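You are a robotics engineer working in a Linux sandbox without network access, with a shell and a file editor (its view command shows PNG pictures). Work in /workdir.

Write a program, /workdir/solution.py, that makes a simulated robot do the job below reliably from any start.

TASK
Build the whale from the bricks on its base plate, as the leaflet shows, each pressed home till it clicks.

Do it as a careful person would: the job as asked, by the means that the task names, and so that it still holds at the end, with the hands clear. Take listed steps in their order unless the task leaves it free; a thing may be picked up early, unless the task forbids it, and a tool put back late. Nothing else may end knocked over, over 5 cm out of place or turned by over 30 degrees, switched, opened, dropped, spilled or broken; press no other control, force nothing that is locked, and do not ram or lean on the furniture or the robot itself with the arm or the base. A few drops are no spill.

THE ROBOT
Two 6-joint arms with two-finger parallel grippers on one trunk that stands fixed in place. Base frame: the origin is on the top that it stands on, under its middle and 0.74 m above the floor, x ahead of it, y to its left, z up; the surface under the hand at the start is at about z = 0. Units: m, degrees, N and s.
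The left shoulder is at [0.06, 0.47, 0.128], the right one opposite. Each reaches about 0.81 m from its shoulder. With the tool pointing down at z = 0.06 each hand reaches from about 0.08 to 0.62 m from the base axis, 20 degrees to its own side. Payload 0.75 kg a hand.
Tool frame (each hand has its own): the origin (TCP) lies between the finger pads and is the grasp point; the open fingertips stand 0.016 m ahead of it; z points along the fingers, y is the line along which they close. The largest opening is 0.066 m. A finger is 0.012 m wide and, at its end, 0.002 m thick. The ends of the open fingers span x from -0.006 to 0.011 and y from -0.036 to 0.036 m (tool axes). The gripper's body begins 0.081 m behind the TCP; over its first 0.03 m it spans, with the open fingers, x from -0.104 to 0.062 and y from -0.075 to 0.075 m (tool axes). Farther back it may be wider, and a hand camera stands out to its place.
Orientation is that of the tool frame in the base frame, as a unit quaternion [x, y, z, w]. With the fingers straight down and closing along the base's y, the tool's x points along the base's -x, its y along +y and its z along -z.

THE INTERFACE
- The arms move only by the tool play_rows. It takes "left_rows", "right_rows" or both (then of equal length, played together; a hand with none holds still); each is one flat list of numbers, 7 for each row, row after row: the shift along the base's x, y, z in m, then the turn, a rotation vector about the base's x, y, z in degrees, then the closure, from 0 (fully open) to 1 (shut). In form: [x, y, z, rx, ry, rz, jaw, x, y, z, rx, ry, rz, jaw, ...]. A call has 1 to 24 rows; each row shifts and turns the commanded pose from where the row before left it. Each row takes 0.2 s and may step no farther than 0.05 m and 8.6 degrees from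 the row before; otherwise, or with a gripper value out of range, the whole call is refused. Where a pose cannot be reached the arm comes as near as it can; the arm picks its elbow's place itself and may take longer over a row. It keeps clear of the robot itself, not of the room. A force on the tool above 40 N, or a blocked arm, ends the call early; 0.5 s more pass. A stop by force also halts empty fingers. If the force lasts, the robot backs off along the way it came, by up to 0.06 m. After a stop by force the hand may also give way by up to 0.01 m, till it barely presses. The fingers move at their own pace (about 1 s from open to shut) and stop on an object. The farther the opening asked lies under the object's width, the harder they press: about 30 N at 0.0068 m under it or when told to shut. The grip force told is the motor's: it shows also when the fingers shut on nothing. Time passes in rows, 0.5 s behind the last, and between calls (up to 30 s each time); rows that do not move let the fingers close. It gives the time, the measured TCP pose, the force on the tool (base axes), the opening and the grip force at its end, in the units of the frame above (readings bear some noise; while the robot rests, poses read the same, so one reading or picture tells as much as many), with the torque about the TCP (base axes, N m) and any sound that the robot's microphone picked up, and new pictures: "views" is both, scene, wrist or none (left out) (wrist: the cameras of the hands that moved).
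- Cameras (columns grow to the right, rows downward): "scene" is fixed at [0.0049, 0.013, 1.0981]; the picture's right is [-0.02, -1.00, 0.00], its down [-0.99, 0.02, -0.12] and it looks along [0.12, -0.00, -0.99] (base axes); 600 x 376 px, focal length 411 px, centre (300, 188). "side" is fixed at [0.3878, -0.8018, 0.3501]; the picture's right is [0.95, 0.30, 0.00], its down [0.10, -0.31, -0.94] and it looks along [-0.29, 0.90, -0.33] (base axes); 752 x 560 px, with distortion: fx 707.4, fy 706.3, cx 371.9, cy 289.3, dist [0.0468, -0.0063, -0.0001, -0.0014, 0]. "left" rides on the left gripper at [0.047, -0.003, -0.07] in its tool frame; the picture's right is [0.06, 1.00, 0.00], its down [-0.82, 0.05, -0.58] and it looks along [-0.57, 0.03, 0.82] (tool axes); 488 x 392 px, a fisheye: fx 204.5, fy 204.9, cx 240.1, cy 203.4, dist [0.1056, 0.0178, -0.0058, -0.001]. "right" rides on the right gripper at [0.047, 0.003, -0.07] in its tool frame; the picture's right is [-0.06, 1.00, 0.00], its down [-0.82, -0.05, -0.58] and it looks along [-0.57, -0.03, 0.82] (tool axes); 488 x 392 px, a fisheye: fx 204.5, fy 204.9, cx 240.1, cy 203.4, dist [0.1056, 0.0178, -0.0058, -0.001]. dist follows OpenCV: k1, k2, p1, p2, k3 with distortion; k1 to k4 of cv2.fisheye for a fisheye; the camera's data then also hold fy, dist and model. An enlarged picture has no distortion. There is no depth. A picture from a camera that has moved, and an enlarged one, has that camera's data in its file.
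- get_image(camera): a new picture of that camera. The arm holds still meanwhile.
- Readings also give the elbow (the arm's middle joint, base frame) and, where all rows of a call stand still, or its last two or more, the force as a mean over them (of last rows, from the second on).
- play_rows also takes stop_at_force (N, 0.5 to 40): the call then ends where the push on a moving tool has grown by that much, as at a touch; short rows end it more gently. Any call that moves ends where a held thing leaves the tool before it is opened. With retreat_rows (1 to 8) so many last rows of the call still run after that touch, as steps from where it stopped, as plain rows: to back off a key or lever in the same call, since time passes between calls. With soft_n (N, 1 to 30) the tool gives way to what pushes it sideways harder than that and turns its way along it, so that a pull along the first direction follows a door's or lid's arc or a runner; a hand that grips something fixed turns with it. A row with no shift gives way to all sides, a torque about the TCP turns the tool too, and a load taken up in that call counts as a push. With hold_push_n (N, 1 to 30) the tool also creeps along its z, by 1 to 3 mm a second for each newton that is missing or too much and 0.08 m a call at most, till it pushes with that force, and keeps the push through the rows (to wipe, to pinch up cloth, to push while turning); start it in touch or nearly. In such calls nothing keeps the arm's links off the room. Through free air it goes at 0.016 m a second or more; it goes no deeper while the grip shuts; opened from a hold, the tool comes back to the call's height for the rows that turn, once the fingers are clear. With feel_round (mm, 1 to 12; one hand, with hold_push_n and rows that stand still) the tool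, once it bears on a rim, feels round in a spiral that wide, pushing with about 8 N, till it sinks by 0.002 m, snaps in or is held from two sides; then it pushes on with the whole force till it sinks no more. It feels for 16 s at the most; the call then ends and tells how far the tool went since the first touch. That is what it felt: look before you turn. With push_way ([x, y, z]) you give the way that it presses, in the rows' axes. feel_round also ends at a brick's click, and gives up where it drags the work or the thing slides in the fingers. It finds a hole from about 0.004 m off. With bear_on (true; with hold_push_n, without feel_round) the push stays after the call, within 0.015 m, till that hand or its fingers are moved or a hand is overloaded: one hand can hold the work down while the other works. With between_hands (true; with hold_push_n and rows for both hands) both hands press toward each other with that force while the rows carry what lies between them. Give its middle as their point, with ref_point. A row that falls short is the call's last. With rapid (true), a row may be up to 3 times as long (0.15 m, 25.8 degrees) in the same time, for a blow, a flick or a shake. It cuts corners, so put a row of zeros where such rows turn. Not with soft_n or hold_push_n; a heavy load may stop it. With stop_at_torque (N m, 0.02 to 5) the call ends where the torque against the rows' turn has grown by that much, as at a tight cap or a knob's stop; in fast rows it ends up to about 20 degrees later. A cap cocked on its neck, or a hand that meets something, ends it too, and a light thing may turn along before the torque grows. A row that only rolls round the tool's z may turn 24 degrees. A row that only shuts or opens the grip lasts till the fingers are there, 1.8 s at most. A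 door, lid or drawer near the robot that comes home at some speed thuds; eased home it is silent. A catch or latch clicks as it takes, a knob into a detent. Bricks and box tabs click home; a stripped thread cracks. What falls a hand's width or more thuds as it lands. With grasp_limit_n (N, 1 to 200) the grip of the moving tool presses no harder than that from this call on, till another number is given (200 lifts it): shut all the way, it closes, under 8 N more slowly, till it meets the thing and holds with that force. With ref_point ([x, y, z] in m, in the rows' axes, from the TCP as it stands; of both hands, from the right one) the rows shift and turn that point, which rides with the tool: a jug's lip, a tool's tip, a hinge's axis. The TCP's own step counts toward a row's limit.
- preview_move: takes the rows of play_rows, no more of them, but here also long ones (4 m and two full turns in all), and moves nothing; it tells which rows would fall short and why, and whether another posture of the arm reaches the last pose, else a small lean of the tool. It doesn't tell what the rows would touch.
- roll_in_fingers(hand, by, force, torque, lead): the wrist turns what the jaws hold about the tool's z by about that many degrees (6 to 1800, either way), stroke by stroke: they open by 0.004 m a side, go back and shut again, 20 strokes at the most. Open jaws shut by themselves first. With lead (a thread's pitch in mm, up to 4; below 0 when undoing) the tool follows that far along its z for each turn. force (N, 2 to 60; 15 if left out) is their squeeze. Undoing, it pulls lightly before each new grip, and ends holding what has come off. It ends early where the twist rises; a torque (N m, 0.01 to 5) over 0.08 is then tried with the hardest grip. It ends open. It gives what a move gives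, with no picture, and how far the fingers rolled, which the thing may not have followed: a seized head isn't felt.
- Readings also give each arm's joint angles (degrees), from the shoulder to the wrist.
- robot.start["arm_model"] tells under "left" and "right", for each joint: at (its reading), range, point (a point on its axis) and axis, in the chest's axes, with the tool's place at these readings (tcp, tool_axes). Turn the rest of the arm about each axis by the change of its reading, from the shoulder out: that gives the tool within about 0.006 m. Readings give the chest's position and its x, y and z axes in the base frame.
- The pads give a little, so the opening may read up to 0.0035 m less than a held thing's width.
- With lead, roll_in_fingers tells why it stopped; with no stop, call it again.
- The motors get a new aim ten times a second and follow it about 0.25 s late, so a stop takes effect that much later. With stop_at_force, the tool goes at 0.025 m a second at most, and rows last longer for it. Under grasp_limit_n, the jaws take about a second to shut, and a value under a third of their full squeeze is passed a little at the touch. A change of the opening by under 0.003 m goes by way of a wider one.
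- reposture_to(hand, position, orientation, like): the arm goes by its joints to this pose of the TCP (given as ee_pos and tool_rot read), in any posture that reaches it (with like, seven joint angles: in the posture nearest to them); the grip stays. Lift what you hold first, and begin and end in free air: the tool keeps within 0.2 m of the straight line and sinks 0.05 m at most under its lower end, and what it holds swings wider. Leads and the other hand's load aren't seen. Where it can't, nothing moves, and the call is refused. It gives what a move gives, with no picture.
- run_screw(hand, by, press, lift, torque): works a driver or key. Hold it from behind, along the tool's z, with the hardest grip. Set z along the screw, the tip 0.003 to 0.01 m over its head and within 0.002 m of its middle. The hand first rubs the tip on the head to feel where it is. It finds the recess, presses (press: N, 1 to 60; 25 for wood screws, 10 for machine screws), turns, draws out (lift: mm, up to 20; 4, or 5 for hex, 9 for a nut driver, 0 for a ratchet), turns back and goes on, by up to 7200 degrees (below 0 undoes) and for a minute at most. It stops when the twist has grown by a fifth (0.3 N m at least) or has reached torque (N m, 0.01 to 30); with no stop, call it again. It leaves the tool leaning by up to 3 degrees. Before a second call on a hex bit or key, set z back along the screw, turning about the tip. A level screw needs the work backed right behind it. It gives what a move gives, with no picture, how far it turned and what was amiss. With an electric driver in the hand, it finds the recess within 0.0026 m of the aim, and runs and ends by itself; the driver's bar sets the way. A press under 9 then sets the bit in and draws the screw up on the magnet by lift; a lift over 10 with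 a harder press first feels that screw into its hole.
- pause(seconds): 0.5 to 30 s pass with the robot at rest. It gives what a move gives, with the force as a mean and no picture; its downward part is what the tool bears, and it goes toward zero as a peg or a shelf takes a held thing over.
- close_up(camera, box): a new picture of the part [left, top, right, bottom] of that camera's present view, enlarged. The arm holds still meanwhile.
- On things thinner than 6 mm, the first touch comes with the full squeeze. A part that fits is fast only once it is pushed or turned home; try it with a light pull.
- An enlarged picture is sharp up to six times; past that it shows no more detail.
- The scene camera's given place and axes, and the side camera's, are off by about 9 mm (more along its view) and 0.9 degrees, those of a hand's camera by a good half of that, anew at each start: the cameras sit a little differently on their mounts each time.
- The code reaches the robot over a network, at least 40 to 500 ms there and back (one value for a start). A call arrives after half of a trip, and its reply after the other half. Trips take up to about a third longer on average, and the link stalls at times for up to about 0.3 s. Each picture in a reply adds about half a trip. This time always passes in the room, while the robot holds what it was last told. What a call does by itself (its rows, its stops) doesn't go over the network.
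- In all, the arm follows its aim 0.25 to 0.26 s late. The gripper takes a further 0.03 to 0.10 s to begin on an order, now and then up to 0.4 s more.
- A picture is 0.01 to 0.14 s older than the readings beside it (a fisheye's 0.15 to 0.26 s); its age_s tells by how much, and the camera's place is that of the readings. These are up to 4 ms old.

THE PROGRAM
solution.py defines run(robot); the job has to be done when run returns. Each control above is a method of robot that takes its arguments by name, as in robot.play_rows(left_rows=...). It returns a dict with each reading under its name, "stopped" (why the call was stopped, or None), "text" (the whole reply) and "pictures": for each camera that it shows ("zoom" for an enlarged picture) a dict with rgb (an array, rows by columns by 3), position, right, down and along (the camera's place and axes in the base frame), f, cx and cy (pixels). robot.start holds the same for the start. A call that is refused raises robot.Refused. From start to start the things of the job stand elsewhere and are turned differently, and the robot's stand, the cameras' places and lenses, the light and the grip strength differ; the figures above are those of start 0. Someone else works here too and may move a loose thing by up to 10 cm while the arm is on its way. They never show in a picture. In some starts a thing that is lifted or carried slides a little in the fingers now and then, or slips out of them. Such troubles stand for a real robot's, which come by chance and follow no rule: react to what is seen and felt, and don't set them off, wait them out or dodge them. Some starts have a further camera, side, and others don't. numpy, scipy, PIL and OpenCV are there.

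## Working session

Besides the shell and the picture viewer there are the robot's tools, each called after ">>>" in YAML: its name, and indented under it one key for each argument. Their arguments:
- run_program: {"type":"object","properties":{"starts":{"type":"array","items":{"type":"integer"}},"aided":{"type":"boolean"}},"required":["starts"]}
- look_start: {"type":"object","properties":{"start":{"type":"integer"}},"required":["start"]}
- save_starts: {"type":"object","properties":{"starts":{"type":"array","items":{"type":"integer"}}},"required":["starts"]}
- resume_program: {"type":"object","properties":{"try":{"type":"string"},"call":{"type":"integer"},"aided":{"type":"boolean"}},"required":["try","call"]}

Start 0 reads:
clock: 0.0
left_ee_pos: [0.3838, 0.2313, 0.2164]
left_tool_rot: [0.001, 1.0, 0.007, -0.009]
left_force: [0.0, -0.2, 0.0]
left_moment: [0.0, 0.03, 0.0]
left_grip_width: 0.0662
left_gripper_force: 0.1
left_joint angles: [36.4, 9.2, 0.0, 80.5, 0.0, 91.5, 36.3]
left_elbow: [0.148, 0.4028, 0.4148]
right_ee_pos: [0.3475, -0.046, 0.2144]
right_tool_rot: [-0.005, 1.0, -0.01, -0.008]
right_force: [-0.3, -0.4, -0.7]
right_moment: [0.01, -0.02, 0.0]
right_grip_width: 0.0662
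right_gripper_force: 0.0
right_joint angles: [55.8, 37.2, 0.0, 36.7, 0.2, 107.5, 55.2]
right_elbow: [0.1888, -0.2819, 0.3283]
chest position: [0.0, 0.0001, 0.128]
chest axes: [[1.0, 0.0004, 0.0], [-0.0004, 1.0, 0.0], [0.0, 0.0, 1.0]]
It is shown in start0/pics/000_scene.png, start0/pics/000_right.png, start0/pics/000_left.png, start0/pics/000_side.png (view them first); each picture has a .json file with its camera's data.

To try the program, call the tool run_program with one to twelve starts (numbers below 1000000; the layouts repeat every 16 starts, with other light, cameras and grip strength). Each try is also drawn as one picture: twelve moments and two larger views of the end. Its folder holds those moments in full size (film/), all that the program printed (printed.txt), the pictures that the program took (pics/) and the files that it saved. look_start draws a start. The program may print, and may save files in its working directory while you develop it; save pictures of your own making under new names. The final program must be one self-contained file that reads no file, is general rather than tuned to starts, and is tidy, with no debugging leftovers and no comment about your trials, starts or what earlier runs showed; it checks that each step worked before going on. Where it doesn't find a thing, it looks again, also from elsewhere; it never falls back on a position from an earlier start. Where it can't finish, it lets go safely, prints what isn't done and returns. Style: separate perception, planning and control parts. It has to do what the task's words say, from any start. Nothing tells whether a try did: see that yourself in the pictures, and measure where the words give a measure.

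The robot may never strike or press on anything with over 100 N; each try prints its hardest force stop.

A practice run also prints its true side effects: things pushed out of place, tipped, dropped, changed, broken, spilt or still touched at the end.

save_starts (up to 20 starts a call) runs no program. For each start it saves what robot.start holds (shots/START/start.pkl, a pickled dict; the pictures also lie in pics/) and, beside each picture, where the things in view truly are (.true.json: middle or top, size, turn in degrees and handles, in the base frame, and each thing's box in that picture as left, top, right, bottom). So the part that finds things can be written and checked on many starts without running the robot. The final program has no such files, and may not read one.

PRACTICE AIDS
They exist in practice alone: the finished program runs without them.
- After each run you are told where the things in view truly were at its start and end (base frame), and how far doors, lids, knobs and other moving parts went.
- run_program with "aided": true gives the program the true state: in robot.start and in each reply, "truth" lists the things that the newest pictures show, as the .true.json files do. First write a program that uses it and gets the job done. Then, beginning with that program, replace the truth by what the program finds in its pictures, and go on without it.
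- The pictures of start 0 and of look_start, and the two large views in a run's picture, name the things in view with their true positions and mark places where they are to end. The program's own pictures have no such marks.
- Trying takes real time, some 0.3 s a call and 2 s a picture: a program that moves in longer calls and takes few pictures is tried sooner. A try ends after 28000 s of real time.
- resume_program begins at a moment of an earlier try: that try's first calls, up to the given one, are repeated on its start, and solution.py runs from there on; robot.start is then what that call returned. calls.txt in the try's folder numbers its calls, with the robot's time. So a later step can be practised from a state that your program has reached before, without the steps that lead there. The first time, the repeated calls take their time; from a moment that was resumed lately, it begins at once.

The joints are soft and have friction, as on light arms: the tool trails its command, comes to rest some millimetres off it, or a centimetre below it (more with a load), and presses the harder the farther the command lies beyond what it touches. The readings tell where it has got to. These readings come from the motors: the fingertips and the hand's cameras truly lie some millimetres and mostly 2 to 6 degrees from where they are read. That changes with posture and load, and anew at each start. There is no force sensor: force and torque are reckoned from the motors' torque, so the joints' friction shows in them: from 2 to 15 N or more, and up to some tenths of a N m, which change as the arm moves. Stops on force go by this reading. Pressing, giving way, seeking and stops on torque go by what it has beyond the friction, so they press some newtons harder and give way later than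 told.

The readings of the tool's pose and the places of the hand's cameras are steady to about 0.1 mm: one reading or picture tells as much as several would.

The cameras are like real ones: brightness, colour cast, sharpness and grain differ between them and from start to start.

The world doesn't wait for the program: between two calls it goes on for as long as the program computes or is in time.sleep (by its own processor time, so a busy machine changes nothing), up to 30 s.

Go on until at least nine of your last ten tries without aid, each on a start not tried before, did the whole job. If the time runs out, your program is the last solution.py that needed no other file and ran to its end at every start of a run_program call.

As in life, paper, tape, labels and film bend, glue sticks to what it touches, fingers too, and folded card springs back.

```bash
cd /workdir; ls -laR . | head -50; cat start0/pics/*.json; nproc; free -g; python3 -c "import cv2, scipy, numpy; print(cv2.__version__, scipy.__version__, numpy.__version__)"; python3 --version
```

```text
.:
total 16
drwxr-xr-x  4 agent agent 4096 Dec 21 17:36 .
drwxr-xr-x 22 root  root  4096 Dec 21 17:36 ..
drwxr-xr-x  2 agent agent 4096 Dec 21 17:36 pics
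drwxr-xr-x  3 agent agent 4096 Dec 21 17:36 start0

./pics:
total 8
drwxr-xr-x 2 agent agent 4096 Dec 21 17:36 .
drwxr-xr-x 4 agent agent 4096 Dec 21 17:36 ..

./start0:
total 12
drwxr-xr-x 3 agent agent 4096 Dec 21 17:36 .
drwxr-xr-x 4 agent agent 4096 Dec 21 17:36 ..
drwxr-xr-x 2 agent agent 4096 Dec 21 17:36 pics

./start0/pics:
total 1444
drwxr-xr-x 2 agent agent   4096 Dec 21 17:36 .
drwxr-xr-x 3 agent agent   4096 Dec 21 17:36 ..
-rw-r--r-- 1 agent agent    274 Jan  1  1970 000_left.json
-rw-r--r-- 1 agent agent 252798 Jan  1  1970 000_left.png
-rw-r--r-- 1 agent agent    275 Jan  1  1970 000_right.json
-rw-r--r-- 1 agent agent 257473 Jan  1  1970 000_right.png
-rw-r--r-- 1 agent agent    196 Jan  1  1970 000_scene.json
-rw-r--r-- 1 agent agent 343749 Jan  1  1970 000_scene.png
-rw-r--r-- 1 agent agent    277 Jan  1  1970 000_side.json
-rw-r--r-- 1 agent agent 594409 Jan  1  1970 000_side.png
{"position": [0.3376, 0.2272, 0.2869], "right": [-0.0588, 0.9982, 0.0143], "down": [0.8264, 0.0406, 0.5616], "along": [0.5599, 0.0448, -0.8273], "f": 204.5, "cx": 240.1, "cy": 203.4, "fy": 204.9, "dist": [0.1056, 0.0178, -0.0058, -0.001], "model": "fisheye", "age_s": 0.239}{"position": [0.3019, -0.0427, 0.2856], "right": [0.0493, 0.9986, -0.0189], "down": [0.8257, -0.03, 0.5632], "along": [0.5619, -0.0434, -0.8261], "f": 204.5, "cx": 240.1, "cy": 203.4, "fy": 204.9, "dist": [0.1056, 0.0178, -0.0058, -0.001], "model": "fisheye", "age_s": 0.195}{"position": [0.0049, 0.013, 1.0981], "right": [-0.017, -0.9999, 0.0], "down": [-0.992, 0.0168, -0.1249], "along": [0.1249, -0.0021, -0.9922], "f": 410.6, "cx": 300.0, "cy": 188.0, "age_s": 0.091}{"position": [0.3878, -0.8018, 0.3501], "right": [0.9533, 0.302, 0.0], "down": [0.0992, -0.3131, -0.9445], "along": [-0.2852, 0.9004, -0.3284],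 "f": 707.4, "cx": 371.9, "cy": 289.3, "fy": 706.3, "dist": [0.0468, -0.0063, -0.0001, -0.0014, 0], "model": "radial", "age_s": 0.062}2
               total        used        free      shared  buff/cache   available
Mem:               3           0           3           0           0           3
Swap:              0           0           0
4.12.0 1.16.1 2.3.5
Python 3.13.15
```

View /workdir/start0/pics/000_scene.png

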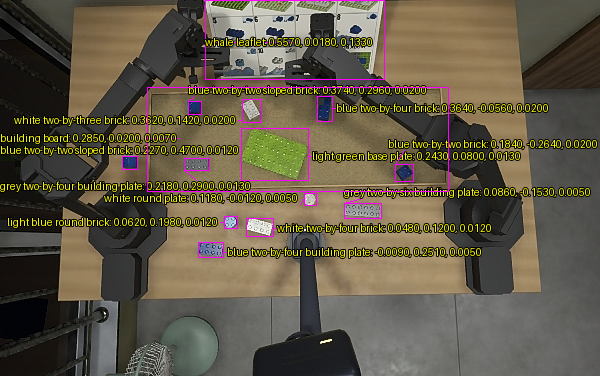

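View /workdir/start0/pics/000_right.png

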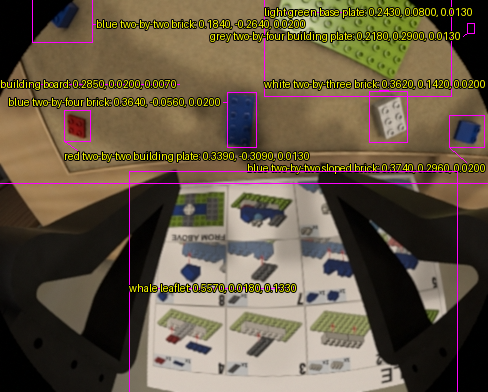

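View /workdir/start0/pics/000_left.png

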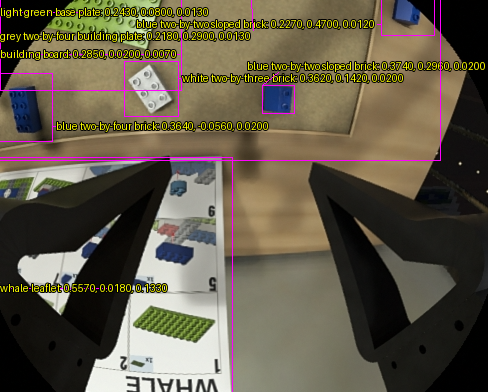

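View /workdir/start0/pics/000_side.png

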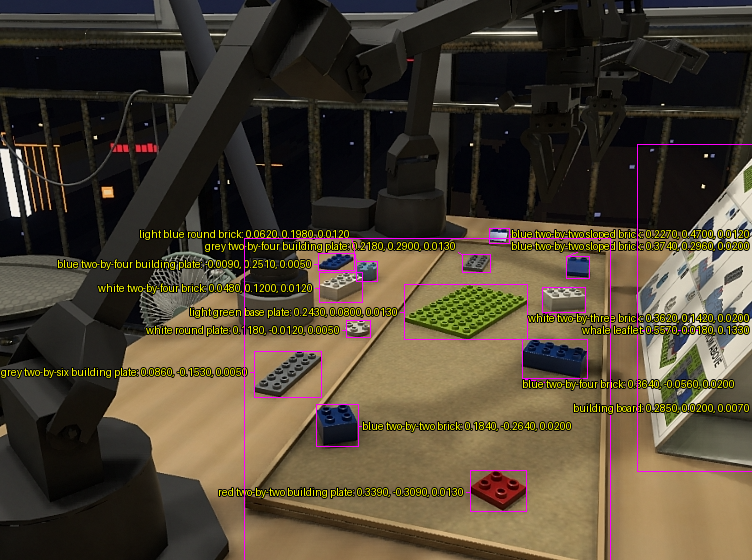

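>>> save_starts:
  starts: [0,1,2,3,4,5,6,7,8,9,10,11,12,13,14,15]

```text
shots/0: start.pkl, pics/000_scene.true.json, pics/000_right.true.json, pics/000_left.true.json, pics/000_side.true.json
shots/1: start.pkl, pics/000_scene.true.json, pics/000_right.true.json, pics/000_left.true.json, pics/000_side.true.json
shots/2: start.pkl, pics/000_scene.true.json, pics/000_right.true.json, pics/000_left.true.json, pics/000_side.true.json
shots/3: start.pkl, pics/000_scene.true.json, pics/000_right.true.json, pics/000_left.true.json, pics/000_side.true.json
shots/4: start.pkl, pics/000_scene.true.json, pics/000_right.true.json, pics/000_left.true.json, pics/000_side.true.json
shots/5: start.pkl, pics/000_scene.true.json, pics/000_right.true.json, pics/000_left.true.json, pics/000_side.true.json
shots/6: start.pkl, pics/000_scene.true.json, pics/000_right.true.json, pics/000_left.true.json, pics/000_side.true.json
shots/7: start.pkl, pics/000_scene.true.json, pics/000_right.true.json, pics/000_left.true.json, pics/000_side.true.json
shots/8: start.pkl, pics/000_scene.true.json, pics/000_right.true.json, pics/000_left.true.json, pics/000_side.true.json
shots/9: start.pkl, pics/000_scene.true.json, pics/000_right.true.json, pics/000_left.true.json, pics/000_side.true.json
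shots/10: start.pkl, pics/000_scene.true.json, pics/000_right.true.json, pics/000_left.true.json, pics/000_side.true.json
shots/11: start.pkl, pics/000_scene.true.json, pics/000_right.true.json, pics/000_left.true.json, pics/000_side.true.json
shots/12: start.pkl, pics/000_scene.true.json, pics/000_right.true.json, pics/000_left.true.json, pics/000_side.true.json
shots/13: start.pkl, pics/000_scene.true.json, pics/000_right.true.json, pics/000_left.true.json, pics/000_side.true.json
shots/14: start.pkl, pics/000_scene.true.json, pics/000_right.true.json, pics/000_left.true.json, pics/000_side.true.json
shots/15: start.pkl, pics/000_scene.true.json, pics/000_right.true.json, pics/000_left.true.json, pics/000_side.true.json
```

```bash
cd /workdir; ls shots/0/pics shots/1/pics; python3 -c "
import json
d=json.load(open('shots/0/pics/000_scene.true.json'))
print(type(d))
for x in (d if isinstance(d,list) else d.items()): print(x)
import pickle
s=pickle.load(open('shots/0/start.pkl','rb'))
for k,v in s.items():
    if k=='pictures':
        for c,p in v.items(): print(c,{a:(b.shape if hasattr(b,'shape') else b) for a,b in p.items()})
    else: print(k,':',v)
"
```

```text
shots/0/pics:
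000_left.json
000_left.png
000_left.true.json
000_right.json
000_right.png
000_right.true.json
000_scene.json
000_scene.png
000_scene.true.json
000_side.json
000_side.png
000_side.true.json

shots/1/pics:
000_left.json
000_left.png
000_left.true.json
000_right.json
000_right.png
000_right.true.json
000_scene.json
000_scene.png
000_scene.true.json
000_side.json
000_side.png
000_side.true.json
<class 'dict'>
('time_s', 0.0)
('things', [{'name': 'light green base plate', 'centre': [0.243, 0.08, 0.013], 'size': [0.16, 0.096, 0.011], 'yaw': -110.0, 'tilt': 0, 'foot_top_z': [0.008, 0.019], 'box': [241, 128, 308, 180]}, {'name': 'white two-by-four brick', 'centre': [0.048, 0.12, 0.012], 'size': [0.064, 0.032, 0.023], 'yaw': -106.0, 'tilt': 0, 'foot_top_z': [0.0, 0.023], 'box': [246, 218, 273, 236]}, {'name': 'white two-by-three brick', 'centre': [0.362, 0.142, 0.02], 'size': [0.048, 0.032, 0.023], 'yaw': 29.0, 'tilt': 0, 'foot_top_z': [0.008, 0.031], 'box': [242, 99, 261, 122]}, {'name': 'grey two-by-six building plate', 'centre': [0.086, -0.153, 0.005], 'size': [0.096, 0.032, 0.011], 'yaw': -95.0, 'tilt': 0, 'foot_top_z': [0.0, 0.011], 'box': [344, 203, 381, 218]}, {'name': 'red two-by-two building plate', 'centre': [0.339, -0.309, 0.013], 'size': [0.032, 0.032, 0.011], 'yaw': -118.0, 'tilt': 0, 'foot_top_z': [0.008, 0.019]}, {'name': 'blue two-by-four building plate', 'centre': [-0.009, 0.251, 0.005], 'size': [0.064, 0.032, 0.011], 'yaw': -97.0, 'tilt': 0, 'foot_top_z': [0.0, 0.011], 'box': [198, 242, 223, 257]}, {'name': 'blue two-by-four brick', 'centre': [0.364, -0.056, 0.02], 'size': [0.064, 0.032, 0.023], 'yaw': 171.0, 'tilt': 0, 'foot_top_z': [0.008, 0.031], 'box': [317, 96, 332, 121]}, {'name': 'blue two-by-two sloped brick', 'centre': [0.227, 0.47, 0.012], 'size': [0.032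, 0.032, 0.023], 'yaw': -90.0, 'tilt': 0, 'foot_top_z': [0.0, 0.023], 'box': [122, 156, 137, 169]}, {'name': 'blue two-by-two brick', 'centre': [0.184, -0.264, 0.02], 'size': [0.032, 0.032, 0.023], 'yaw': -56.0, 'tilt': 0, 'foot_top_z': [0.008, 0.031], 'box': [395, 164, 413, 181]}, {'name': 'grey two-by-four building plate', 'centre': [0.218, 0.29, 0.013], 'size': [0.064, 0.032, 0.011], 'yaw': -92.0, 'tilt': 0, 'foot_top_z': [0.008, 0.019], 'box': [184, 158, 209, 170]}, {'name': 'blue two-by-two sloped brick', 'centre': [0.374, 0.296, 0.02], 'size': [0.032, 0.032, 0.023], 'yaw': -88.0, 'tilt': 0, 'foot_top_z': [0.008, 0.031], 'box': [188, 101, 201, 114]}, {'name': 'light blue round brick', 'centre': [0.062, 0.198, 0.012], 'size': [0.032, 0.032, 0.023], 'yaw': -91.0, 'tilt': 0, 'foot_top_z': [0.0, 0.023], 'box': [224, 216, 237, 228]}, {'name': 'white round plate', 'centre': [0.118, -0.012, 0.005], 'size': [0.032, 0.032, 0.011], 'yaw': 130.0, 'tilt': 0, 'foot_top_z': [0.0, 0.011], 'box': [304, 193, 316, 205]}, {'name': 'building board', 'centre': [0.285, 0.02, 0.007], 'size': [0.8, 0.27, 0.014], 'yaw': -90.0, 'tilt': 0, 'foot_top_z': [0.0, 0.014], 'box': [147, 87, 448, 191]}, {'name': 'whale leaflet', 'centre': [0.557, 0.018, 0.133], 'size': [0.42, 0.193, 0.265], 'yaw': -89.0, 'tilt': 0, 'foot_top_z': [0.0, 0.265], 'box': [205, 0, 384, 79]}])
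stopped : None
text : clock: 0.0
left_ee_pos: [0.3838, 0.2313, 0.2164]
left_tool_rot: [0.001, 1.0, 0.007, -0.009]
left_force: [0.0, -0.2, 0.0]
left_moment: [0.0, 0.03, 0.0]
left_grip_width: 0.0662
left_gripper_force: 0.1
left_joint angles: [36.4, 9.2, 0.0, 80.5, 0.0, 91.5, 36.3]
left_elbow: [0.148, 0.4028, 0.4148]
right_ee_pos: [0.3475, -0.046, 0.2144]
right_tool_rot: [-0.005, 1.0, -0.01, -0.008]
right_force: [-0.3, -0.4, -0.7]
right_moment: [0.01, -0.02, 0.0]
right_grip_width: 0.0662
right_gripper_force: 0.0
right_joint angles: [55.8, 37.2, 0.0, 36.7, 0.2, 107.5, 55.2]
right_elbow: [0.1888, -0.2819, 0.3283]
chest position: [0.0, 0.0001, 0.128]
chest axes: [[1.0, 0.0004, 0.0], [-0.0004, 1.0, 0.0], [0.0, 0.0, 1.0]]
clock : 0.0
left_ee_pos : [0.3838, 0.2313, 0.2164]
left_tool_rot : [0.001, 1.0, 0.007, -0.009]
left_force : [0.0, -0.2, 0.0]
left_moment : [0.0, 0.03, 0.0]
left_grip_width : 0.0662
left_gripper_force : 0.1
left_joint angles : [36.4, 9.2, 0.0, 80.5, 0.0, 91.5, 36.3]
left_elbow : [0.148, 0.4028, 0.4148]
right_ee_pos : [0.3475, -0.046, 0.2144]
right_tool_rot : [-0.005, 1.0, -0.01, -0.008]
right_force : [-0.3, -0.4, -0.7]
right_moment : [0.01, -0.02, 0.0]
right_grip_width : 0.0662
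right_gripper_force : 0.0
right_joint angles : [55.8, 37.2, 0.0, 36.7, 0.2, 107.5, 55.2]
right_elbow : [0.1888, -0.2819, 0.3283]
chest position : [0.0, 0.0001, 0.128]
chest axes : [[1.0, 0.0004, 0.0], [-0.0004, 1.0, 0.0], [0.0, 0.0, 1.0]]
scene {'position': (3,), 'right': (3,), 'down': (3,), 'along': (3,), 'f': 410.6, 'cx': 300.0, 'cy': 188.0, 'age_s': 0.091, 'rgb': (376, 600, 3)}
right {'position': (3,), 'right': (3,), 'down': (3,), 'along': (3,), 'f': 204.5, 'cx': 240.1, 'cy': 203.4, 'fy': 204.9, 'dist': (4,), 'model': 'fisheye', 'age_s': 0.195, 'rgb': (392, 488, 3)}
left {'position': (3,), 'right': (3,), 'down': (3,), 'along': (3,), 'f': 204.5, 'cx': 240.1, 'cy': 203.4, 'fy': 204.9, 'dist': (4,), 'model': 'fisheye', 'age_s': 0.239, 'rgb': (392, 488, 3)}
side {'position': (3,), 'right': (3,), 'down': (3,), 'along': (3,), 'f': 707.4, 'cx': 371.9, 'cy': 289.3, 'fy': 706.3, 'dist': (5,), 'model': 'radial', 'age_s': 0.062, 'rgb': (560, 752, 3)}
arm_model : {'left': {'at': [36.43, 9.24, 0.0, 80.49, 0.0, 91.55, 36.29], 'range': [[-175.0, 175.0], [-104.0, 70.0], [0.0, 0.0], [2.0, 178.0], [-175.0, 175.0], [-105.0, 126.0], [-175.0, 175.0]], 'point': [[0.06, 0.47, -0.048], [0.06, 0.47, 0.0], [0.06, 0.47, 0.0], [0.146, 0.4065, 0.2866], [0.3069, 0.2877, 0.2876], [0.3874, 0.2284, 0.288], [0.3855, 0.2297, 0.1833]], 'axis': [[0.0, 0.0, -1.0], [0.5938, 0.8046, 0.0], [0.0, 0.0, 0.0], [0.5938, 0.8046, 0.0], [-0.8046, 0.5938, -0.0048], [0.5938, 0.8046, 0.0001], [0.0178, -0.0132, 0.9998]], 'slides': [False, False, False, False, False, False, False], 'tcp': [0.3839, 0.231, 0.0883], 'tool_axes': [[-0.9999, 0.0015, 0.017], [0.0017, 0.9999, 0.0132], [-0.017, 0.0132, -0.9998]]}, 'right': {'at': [55.78, 37.21, 0.0, 36.67, 0.16, 107.52, 55.22], 'range': [[-175.0, 175.0], [-104.0, 70.0], [0.0, 0.0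], [2.0, 178.0], [-175.0, 175.0], [-105.0, 126.0], [-175.0, 175.0]], 'point': [[0.06, -0.47, -0.048], [0.06, -0.47, 0.0], [0.06, -0.47, 0.0], [0.1887, -0.2808, 0.203], [0.2968, -0.1219, 0.2585], [0.3508, -0.0425, 0.2862], [0.3491, -0.0444, 0.1815]], 'axis': [[0.0, 0.0, 1.0], [-0.8268, 0.5624, 0.0], [0.0, 0.0, 0.0], [-0.8268, 0.5624, 0.0], [0.5403, 0.7943, 0.2776], [-0.8273, 0.5618, 0.0027], [-0.0159, -0.0187, -0.9997]], 'slides': [False, False, False, False, False, False, False], 'tcp': [0.3477, -0.0462, 0.0865], 'tool_axes': [[-0.9998, -0.0096, 0.0153], [-0.0098, 0.9998, -0.0185], [-0.0151, -0.0187, -0.9997]]}}
```

```bash
cd /workdir; mkdir -p v; python3 -c "
import pickle,cv2,numpy as np
ims=[]
for i in range(16):
    s=pickle.load(open(f'shots/{i}/start.pkl','rb'))
    im=s['pictures']['scene']['rgb'][:,:,::-1].copy()
    cv2.putText(im,str(i),(5,25),0,1,(0,255,255),2)
    ims.append(im); print(i,list(s['pictures']))
for k in range(2):
    cv2.imwrite(f'v/sc{k}.png',np.vstack([np.hstack(ims[k*8+r*2:k*8+r*2+2]) for r in range(4)]))
"
```

```text
0 ['scene', 'right', 'left', 'side']
1 ['scene', 'right', 'left', 'side']
2 ['scene', 'right', 'left', 'side']
3 ['scene', 'right', 'left', 'side']
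4 ['scene', 'right', 'left', 'side']
5 ['scene', 'right', 'left', 'side']
6 ['scene', 'right', 'left', 'side']
7 ['scene', 'right', 'left', 'side']
8 ['scene', 'right', 'left', 'side']
9 ['scene', 'right', 'left', 'side']
10 ['scene', 'right', 'left', 'side']
11 ['scene', 'right', 'left', 'side']
12 ['scene', 'right', 'left', 'side']
13 ['scene', 'right', 'left', 'side']
14 ['scene', 'right', 'left', 'side']
15 ['scene', 'right', 'left', 'side']
```

View /workdir/v/sc0.png

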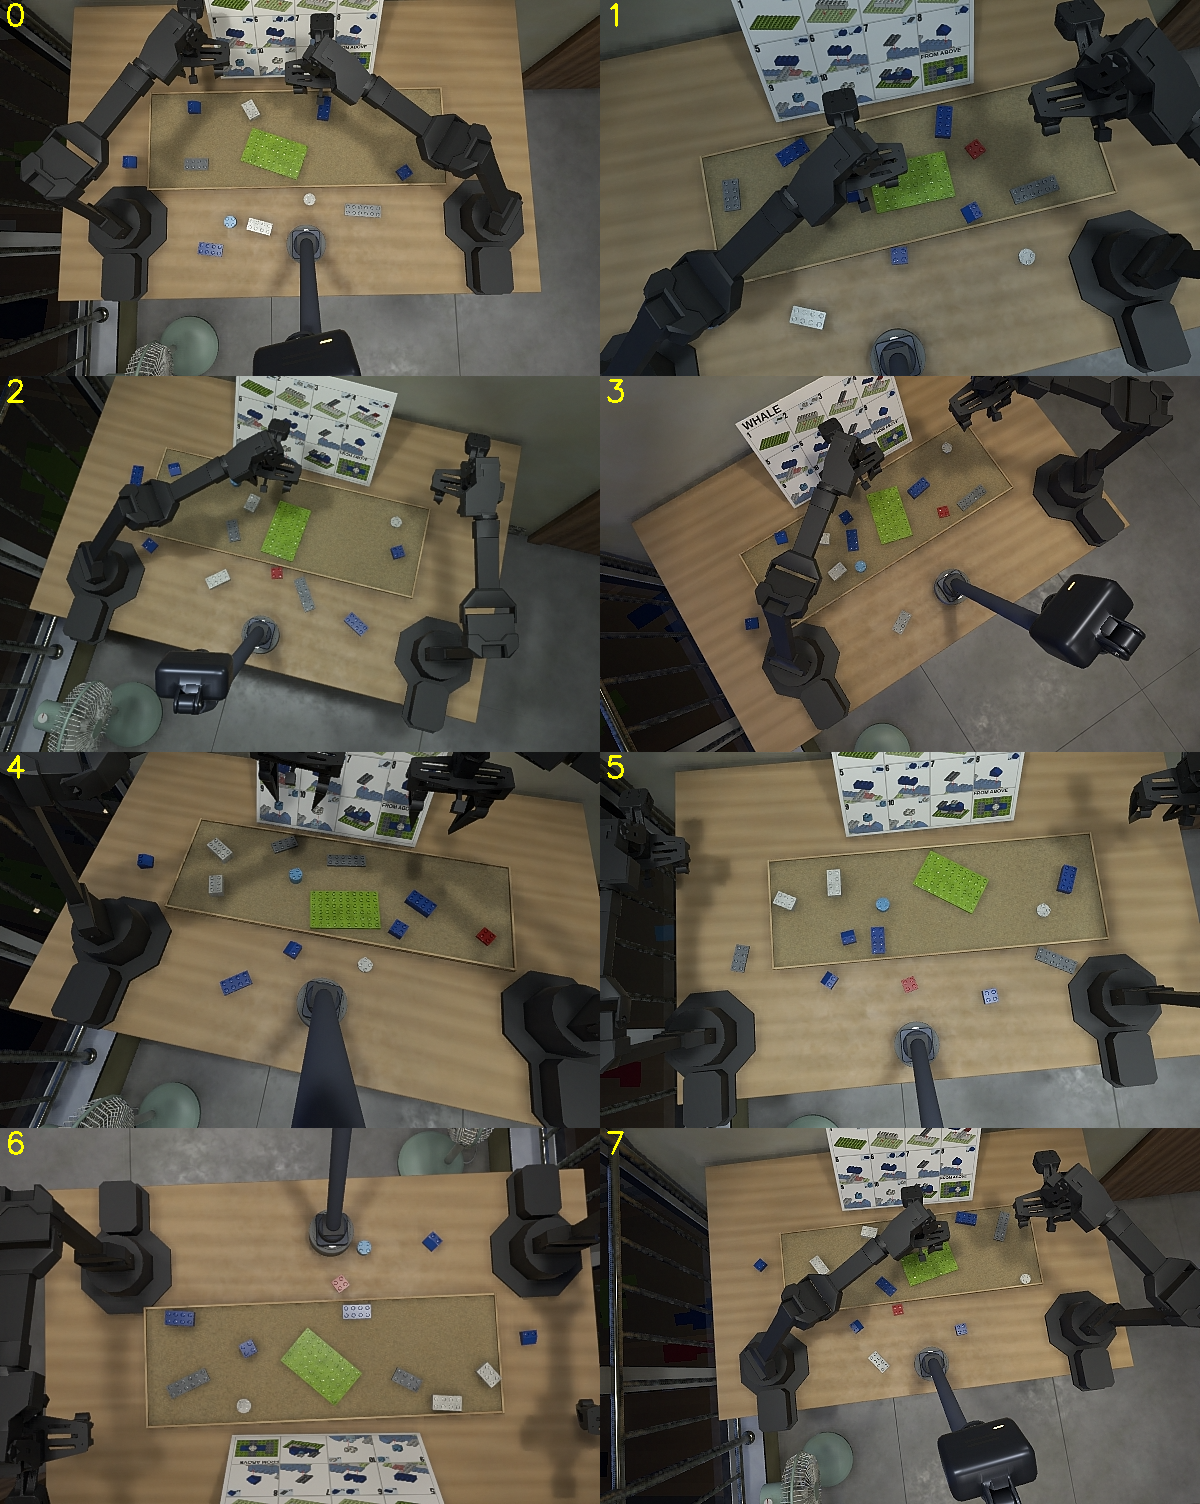

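View /workdir/v/sc1.png

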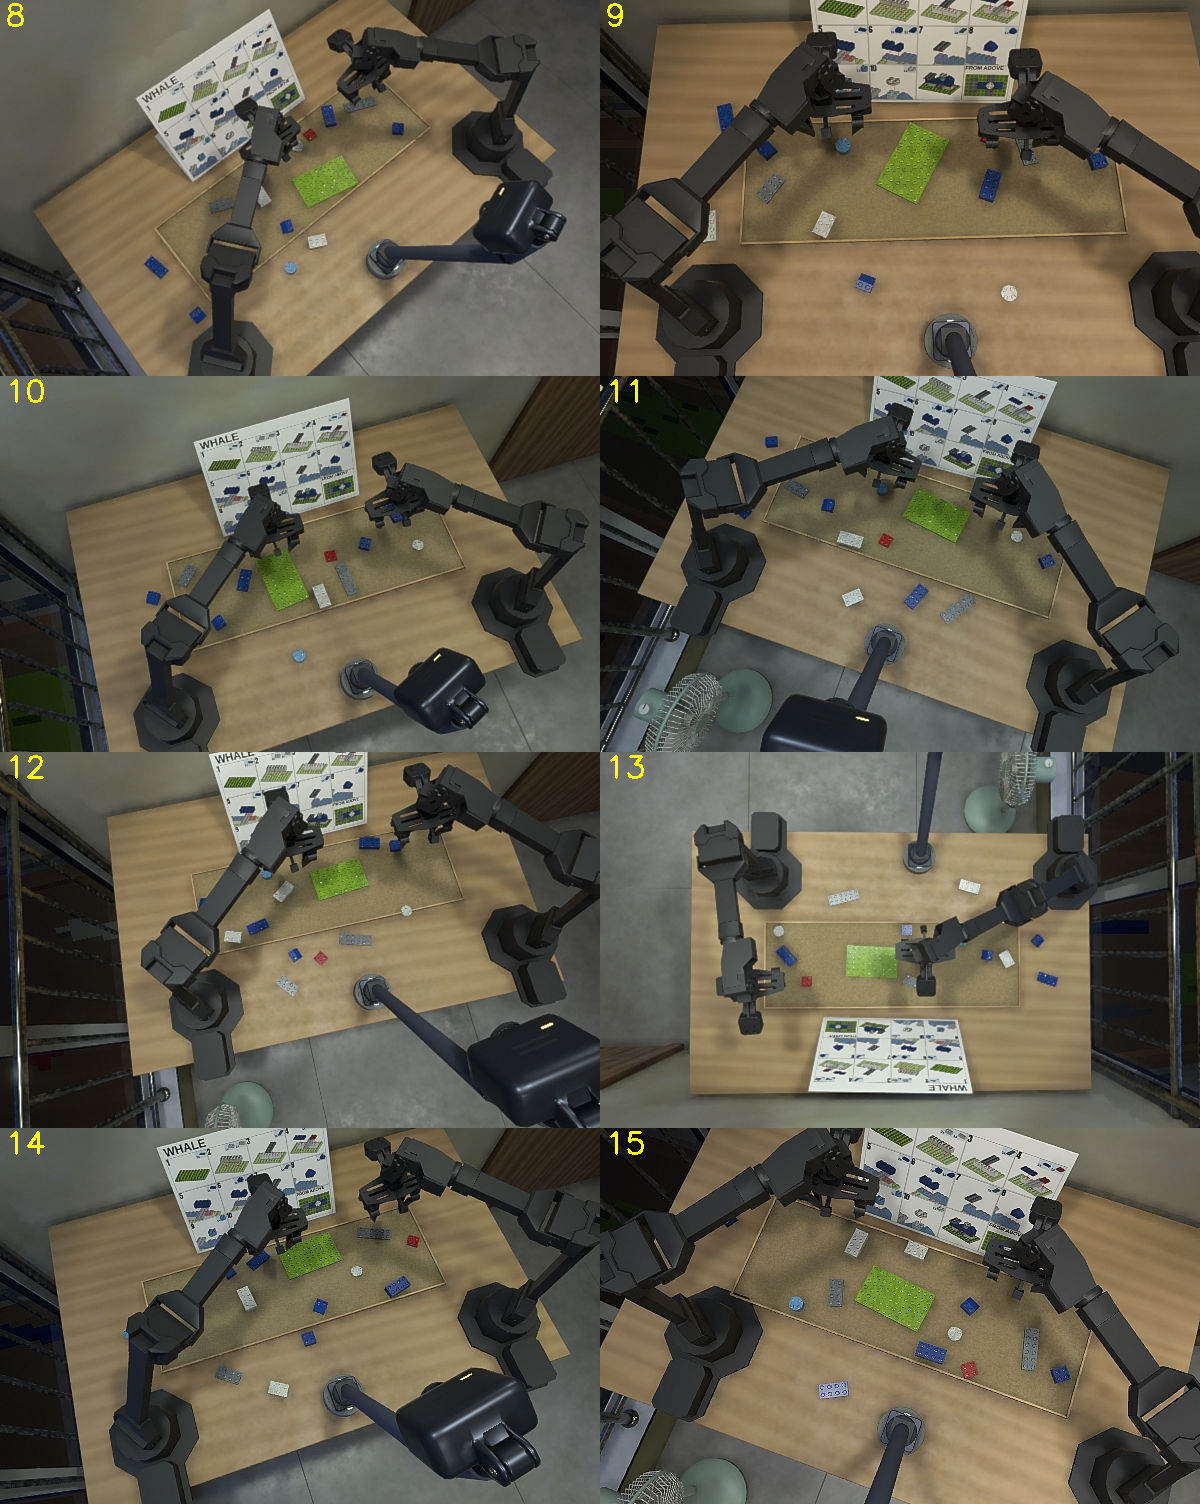

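```bash
cd /workdir; python3 -c "
import json,pickle
for i in range(16):
    d=json.load(open(f'shots/{i}/pics/000_scene.true.json'))
    s=pickle.load(open(f'shots/{i}/start.pkl','rb'))
    print(i, s['left_ee_pos'], s['right_ee_pos'], s['chest position'], s['arm_model']['left']['point'][1])
    print('   '+'; '.join(f\"{t['name'].replace('two','2').replace('four','4').replace('-by-','x').replace('building ','').replace('three','3').replace('six','6')} {t['centre'][0]:.2f},{t['centre'][1]:.2f},{t['foot_top_z'][0]*1000:.0f} {t['yaw']:.0f}\"+(' T%d'%t['tilt'] if t['tilt'] else '') for t in d['things']))
"
```

```text
0 [0.3838, 0.2313, 0.2164] [0.3475, -0.046, 0.2144] [0.0, 0.0001, 0.128] [0.06, 0.47, 0.0]
   light green base plate 0.24,0.08,8 -110; white 2x4 brick 0.05,0.12,0 -106; white 2x3 brick 0.36,0.14,8 29; grey 2x6 plate 0.09,-0.15,0 -95; red 2x2 plate 0.34,-0.31,8 -118; blue 2x4 plate -0.01,0.25,0 -97; blue 2x4 brick 0.36,-0.06,8 171; blue 2x2 sloped brick 0.23,0.47,0 -90; blue 2x2 brick 0.18,-0.26,8 -56; grey 2x4 plate 0.22,0.29,8 -92; blue 2x2 sloped brick 0.37,0.30,8 -88; light blue round brick 0.06,0.20,0 -91; white round plate 0.12,-0.01,0 130; board 0.28,0.02,0 -90; whale leaflet 0.56,0.02,0 -89
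1 [0.2874, -0.0048, 0.2134] [0.2778, -0.3133, 0.3403] [0.0001, 0.0001, 0.1278] [0.06, 0.47, 0.0]
   light green base plate 0.32,-0.10,8 -91; white 2x4 brick 0.11,0.15,0 64; white 2x3 brick 0.38,0.01,8 175; grey 2x6 plate 0.24,-0.34,8 -85; red 2x2 plate 0.35,-0.25,8 113; blue 2x4 plate 0.43,0.12,8 111; blue 2x4 brick 0.42,-0.20,8 162; blue 2x2 sloped brick 0.32,0.01,8 176; blue 2x2 brick 0.18,-0.05,0 81; grey 2x4 plate 0.38,0.25,8 -5; blue 2x2 sloped brick 0.23,-0.20,8 103; light blue round brick 0.15,0.33,0 -168; white round plate 0.12,-0.29,0 -135; board 0.34,-0.10,0 -90; whale leaflet 0.60,-0.08,0 -92
2 [0.3491, 0.0472, 0.2146] [0.3832, -0.3855, 0.2974] [0.0001, -0.0001, 0.128] [0.06, 0.47, 0.0]
   light green base plate 0.30,0.01,8 174; white 2x4 brick 0.12,0.16,0 130; white 2x3 brick 0.36,0.12,8 169; grey 2x6 plate 0.14,-0.09,0 -146; red 2x2 plate 0.18,0.00,0 -161; blue 2x4 plate 0.36,0.48,0 8; blue 2x4 brick 0.09,-0.24,0 -120; blue 2x2 sloped brick 0.17,0.37,0 -115; blue 2x2 brick 0.32,-0.31,8 30; grey 2x4 plate 0.27,0.15,8 -155; blue 2x2 sloped brick 0.41,0.37,8 -152; light blue round brick 0.41,0.19,8 -172; white round plate 0.41,-0.29,8 135; board 0.34,0.02,0 -90; whale leaflet 0.60,0.01,0 -92
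3 [0.3416, 0.0867, 0.2148] [0.2832, -0.212, 0.3191] [-0.0003, -0.0, 0.1282] [0.06, 0.47, 0.0]
   light green base plate 0.28,0.03,8 165; white 2x4 brick 0.33,0.25,8 -128; white 2x3 brick 0.22,0.25,8 -81; grey 2x6 plate 0.19,-0.20,8 -83; red 2x2 plate 0.20,-0.11,8 -108; blue 2x4 plate 0.28,0.17,8 -26; blue 2x4 brick 0.30,-0.08,8 -81; blue 2x2 sloped brick 0.39,0.34,8 162; blue 2x2 brick 0.34,0.15,8 3; grey 2x4 plate -0.01,0.17,0 119; blue 2x2 sloped brick 0.22,0.54,0 -113; light blue round brick 0.19,0.19,8 -98; white round plate 0.36,-0.23,8 -63; board 0.28,0.07,0 -90; whale leaflet 0.55,0.05,0 -91
4 [0.3323, 0.1168, 0.2159] [0.3237, -0.1387, 0.2163] [0.0001, -0.0002, 0.128] [0.06, 0.47, 0.0]
   light green base plate 0.23,-0.01,8 100; white 2x4 brick 0.33,0.32,8 -124; white 2x3 brick 0.23,0.29,8 -163; grey 2x6 plate 0.36,0.00,8 100; red 2x2 plate 0.22,-0.34,8 -36; blue 2x4 plate 0.01,0.19,0 126; blue 2x4 brick 0.27,-0.18,8 -120; blue 2x2 sloped brick 0.27,0.50,0 -74; blue 2x2 brick 0.20,-0.14,8 -24; grey 2x4 plate 0.38,0.16,8 123; blue 2x2 sloped brick 0.11,0.08,0 69; light blue round brick 0.29,0.11,8 33; white round plate 0.11,-0.08,0 54; board 0.29,0.00,0 -90; whale leaflet 0.54,0.04,0 -90
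5 [0.3946, 0.469, 0.2019] [0.3807, -0.4597, 0.302] [-0.0002, -0.0, 0.1278] [0.06, 0.47, 0.0]
   light green base plate 0.37,-0.12,8 57; white 2x4 brick 0.39,0.16,8 -1; white 2x3 brick 0.36,0.28,8 -117; grey 2x6 plate 0.16,-0.35,0 -118; red 2x2 plate 0.14,0.00,0 106; blue 2x4 plate 0.25,0.07,8 -2; blue 2x4 brick 0.35,-0.40,8 159; blue 2x2 sloped brick 0.16,0.19,0 52; blue 2x2 brick 0.09,-0.18,0 95; grey 2x4 plate 0.23,0.40,0 166; blue 2x2 sloped brick 0.26,0.14,8 10; light blue round brick 0.33,0.05,8 -90; white round plate 0.28,-0.33,8 -141
6 [0.3945, 0.4688, 0.2021] [0.3702, -0.4726, 0.3095] [-0.0001, 0.0001, 0.128] [0.06, 0.47, 0.0]
   light green base plate 0.30,-0.04,8 -132; white 2x4 brick 0.39,0.24,8 85; white 2x3 brick 0.33,0.34,8 39; grey 2x6 plate 0.33,-0.33,8 -66; red 2x2 plate 0.11,0.02,0 35; blue 2x4 plate 0.18,0.05,8 -91; blue 2x4 brick 0.18,-0.35,8 -95; blue 2x2 sloped brick 0.25,0.44,0 4; blue 2x2 brick 0.25,-0.20,8 25; grey 2x4 plate 0.34,0.16,8 61; blue 2x2 sloped brick 0.03,0.23,0 -47; light blue round brick 0.04,0.07,0 -90; white round plate 0.38,-0.21,8 83
7 [0.2876, 0.0091, 0.2142] [0.3096, -0.2821, 0.2665] [-0.0, -0.0001, 0.1281] [0.06, 0.47, 0.0]
   light green base plate 0.31,-0.04,8 103; white 2x4 brick 0.34,0.30,8 31; white 2x3 brick 0.43,0.14,8 71; grey 2x6 plate 0.40,-0.28,8 158; red 2x2 plate 0.18,0.08,0 94; blue 2x4 plate 0.25,0.10,8 -139; blue 2x4 brick 0.44,-0.17,8 73; blue 2x2 sloped brick 0.38,0.49,0 42; blue 2x2 brick 0.09,-0.11,0 -175; grey 2x4 plate 0.03,0.15,0 -143; blue 2x2 sloped brick 0.14,0.21,0 -59; light blue round brick 0.32,0.18,8 54; white round plate 0.22,-0.33,8 162; board 0.34,0.02,0 -90; whale leaflet 0.61,0.00,0 -93
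8 [0.3408, 0.0892, 0.2154] [0.3114, -0.1675, 0.2787] [-0.0001, -0.0001, 0.128] [0.06, 0.47, 0.0]
   light green base plate 0.27,-0.03,8 -103; white 2x4 brick 0.35,0.14,8 173; white 2x3 brick 0.15,0.10,0 -118; grey 2x6 plate 0.39,-0.27,8 67; red 2x2 plate 0.41,-0.09,8 180; blue 2x4 plate 0.38,0.48,0 10; blue 2x4 brick 0.42,-0.17,8 -28; blue 2x2 sloped brick 0.20,0.47,0 -179; blue 2x2 brick 0.26,-0.30,8 -134; grey 2x4 plate 0.41,0.24,8 -112; blue 2x2 sloped brick 0.24,0.14,8 66; light blue round brick 0.14,0.20,0 96; white round plate 0.41,-0.04,8 76; board 0.34,0.02,0 -90; whale leaflet 0.61,0.05,0 -90
9 [0.3651, 0.2026, 0.2167] [0.3303, -0.12, 0.2161] [-0.0001, 0.0001, 0.1281] [0.06, 0.47, 0.0]
   light green base plate 0.37,0.06,8 -29; white 2x4 brick 0.24,0.48,0 5; white 2x3 brick 0.23,0.24,8 155; grey 2x6 plate 0.40,-0.18,8 12; red 2x2 plate 0.42,-0.11,8 -21; blue 2x4 plate 0.49,0.47,0 -167; blue 2x4 brick 0.31,-0.10,8 -20; blue 2x2 sloped brick 0.40,0.37,8 -48; blue 2x2 brick 0.36,-0.34,8 13; grey 2x4 plate 0.32,0.36,8 143; blue 2x2 sloped brick 0.12,0.16,0 -23; light blue round brick 0.41,0.21,8 35; white round plate 0.09,-0.12,0 -87; board 0.34,0.02,0 -90; whale leaflet 0.61,0.04,0 -92
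10 [0.3327, 0.117, 0.2159] [0.3055, -0.1764, 0.2526] [-0.0, 0.0001, 0.1279] [0.06, 0.47, 0.0]
   light green base plate 0.33,0.11,8 -174; white 2x4 brick 0.24,0.02,8 -178; white 2x3 brick 0.25,0.47,0 -42; grey 2x6 plate 0.27,-0.06,8 3; red 2x2 plate 0.35,-0.04,8 -95; blue 2x4 plate 0.36,0.21,8 -28; blue 2x4 brick 0.42,-0.27,8 5; blue 2x2 sloped brick 0.26,0.31,8 105; blue 2x2 brick 0.35,-0.15,8 -123; grey 2x4 plate 0.42,0.36,8 -44; blue 2x2 sloped brick 0.39,0.46,0 149; light blue round brick 0.11,0.13,0 54; white round plate 0.30,-0.29,8 -1; board 0.34,0.00,0 -91; whale leaflet 0.60,0.02,0 -89
11 [0.3317, 0.1196, 0.2156] [0.3212, -0.1454, 0.2452] [-0.0001, 0.0, 0.128] [0.06, 0.47, 0.0]
   light green base plate 0.37,-0.02,8 81; white 2x4 brick 0.23,0.18,8 -87; white 2x3 brick 0.09,0.12,0 -47; grey 2x6 plate 0.15,-0.15,0 145; red 2x2 plate 0.26,0.09,8 172; blue 2x4 plate 0.21,0.49,0 -110; blue 2x4 brick 0.14,-0.04,0 -22; blue 2x2 sloped brick 0.43,0.49,0 25; blue 2x2 brick 0.34,-0.33,8 -139; grey 2x4 plate 0.32,0.37,8 -105; blue 2x2 sloped brick 0.30,0.27,8 97; light blue round brick 0.39,0.15,8 121; white round plate 0.39,-0.24,8 -52; board 0.34,0.02,0 -90; whale leaflet 0.60,0.03,0 -87
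12 [0.3135, 0.1643, 0.2745] [0.3216, -0.144, 0.2569] [0.0001, 0.0001, 0.128] [0.06, 0.47, 0.0]
   light green base plate 0.36,0.01,8 -84; white 2x4 brick 0.35,0.18,8 -51; white 2x3 brick 0.24,0.36,8 -108; grey 2x6 plate 0.16,0.00,0 74; red 2x2 plate 0.13,0.12,0 36; blue 2x4 plate 0.26,0.28,8 -78; blue 2x4 brick 0.45,-0.11,8 77; blue 2x2 sloped brick 0.36,0.43,8 69; blue 2x2 brick 0.42,-0.19,8 85; grey 2x4 plate 0.07,0.23,0 41; blue 2x2 sloped brick 0.15,0.19,0 -68; light blue round brick 0.42,0.22,8 134; white round plate 0.21,-0.16,9 41; board 0.34,0.05,0 -89; whale leaflet 0.61,0.09,0 -87
13 [0.2878, -0.006, 0.2139] [0.3621, -0.414, 0.3001] [0.0002, 0.0001, 0.128] [0.06, 0.47, 0.0]
   light green base plate 0.33,-0.15,8 87; white 2x4 brick 0.09,0.16,0 74; white 2x3 brick 0.32,0.27,8 -151; grey 2x6 plate 0.12,-0.23,0 104; red 2x2 plate 0.39,-0.35,8 -89; blue 2x4 plate 0.38,0.41,0 -109; blue 2x4 brick 0.31,-0.41,8 -138; blue 2x2 sloped brick 0.26,0.38,0 46; blue 2x2 brick 0.23,-0.04,8 -88; grey 2x4 plate 0.39,-0.02,8 64; blue 2x2 sloped brick 0.31,0.21,8 -100; light blue round brick 0.26,0.14,8 32; white round plate 0.23,-0.43,8 79; board 0.34,-0.08,0 -90; whale leaflet 0.60,-0.09,0 -91
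14 [0.3453, 0.0703, 0.2147] [0.3538, -0.2203, 0.2169] [0.0001, 0.0001, 0.128] [0.06, 0.47, 0.0]
   light green base plate 0.40,-0.05,8 94; white 2x4 brick 0.33,0.16,8 8; white 2x3 brick 0.07,0.15,0 -121; grey 2x6 plate 0.41,-0.25,8 -113; red 2x2 plate 0.35,-0.34,8 -36; blue 2x4 plate 0.43,0.10,8 117; blue 2x4 brick 0.23,-0.24,8 105; blue 2x2 sloped brick 0.42,0.18,8 -69; blue 2x2 brick 0.17,0.03,0 91; grey 2x4 plate 0.14,0.26,0 54; blue 2x2 sloped brick 0.24,-0.02,8 140; light blue round brick 0.33,0.47,0 22; white round plate 0.31,-0.15,8 53; board 0.34,0.02,0 -90; whale leaflet 0.61,0.04,0 -89
15 [0.3391, 0.245, 0.261] [0.3318, -0.1159, 0.2157] [-0.0001, -0.0001, 0.1279] [0.06, 0.47, 0.0]
   light green base plate 0.27,0.11,8 -98; white 2x4 brick 0.36,0.24,8 175; white 2x3 brick 0.39,0.10,8 86; grey 2x6 plate 0.26,-0.21,8 12; red 2x2 plate 0.17,-0.10,8 -54; blue 2x4 plate 0.03,0.17,0 117; blue 2x4 brick 0.18,-0.01,8 91; blue 2x2 sloped brick 0.33,0.55,0 57; blue 2x2 brick 0.23,-0.29,8 36; grey 2x4 plate 0.24,0.24,8 17; blue 2x2 sloped brick 0.31,-0.05,8 -27; light blue round brick 0.18,0.32,8 -168; white round plate 0.24,-0.04,8 -178; board 0.28,0.07,0 -90; whale leaflet 0.54,0.07,0 -91
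```

```bash
cd /workdir; cat > solution.py <<'EOF'
import numpy as np, cv2, pickle
def run(robot):
    s=robot.start
    print(s.get('truth'))
    print([k for k in dir(robot) if not k.startswith('_')])
    r=robot.play_rows(left_rows=[0,0.04,0,0,0,0,0]*10,right_rows=[0,-0.03,0,0,0,0,0]*10,views='both')
    print(r['text'])
    print({k:v for k,v in r.items() if k not in('pictures','text')})
    r=robot.close_up(camera='scene',box=[180,10,380,170])
    print(r['text']); print({k:(v if k!='rgb' else v.shape) for k,v in r['pictures']['zoom'].items()})
    for b in ([190,30,290,105],[270,15,370,90],[200,90,300,165],[280,70,380,145]):
        r=robot.close_up(camera='scene',box=b)
    r=robot.close_up(camera='left',box=[180,60,300,180])
    print(r['text']); print({k:(v if k!='rgb' else v.shape) for k,v in r['pictures']['zoom'].items()})
EOF
```

```text
(no output)
```

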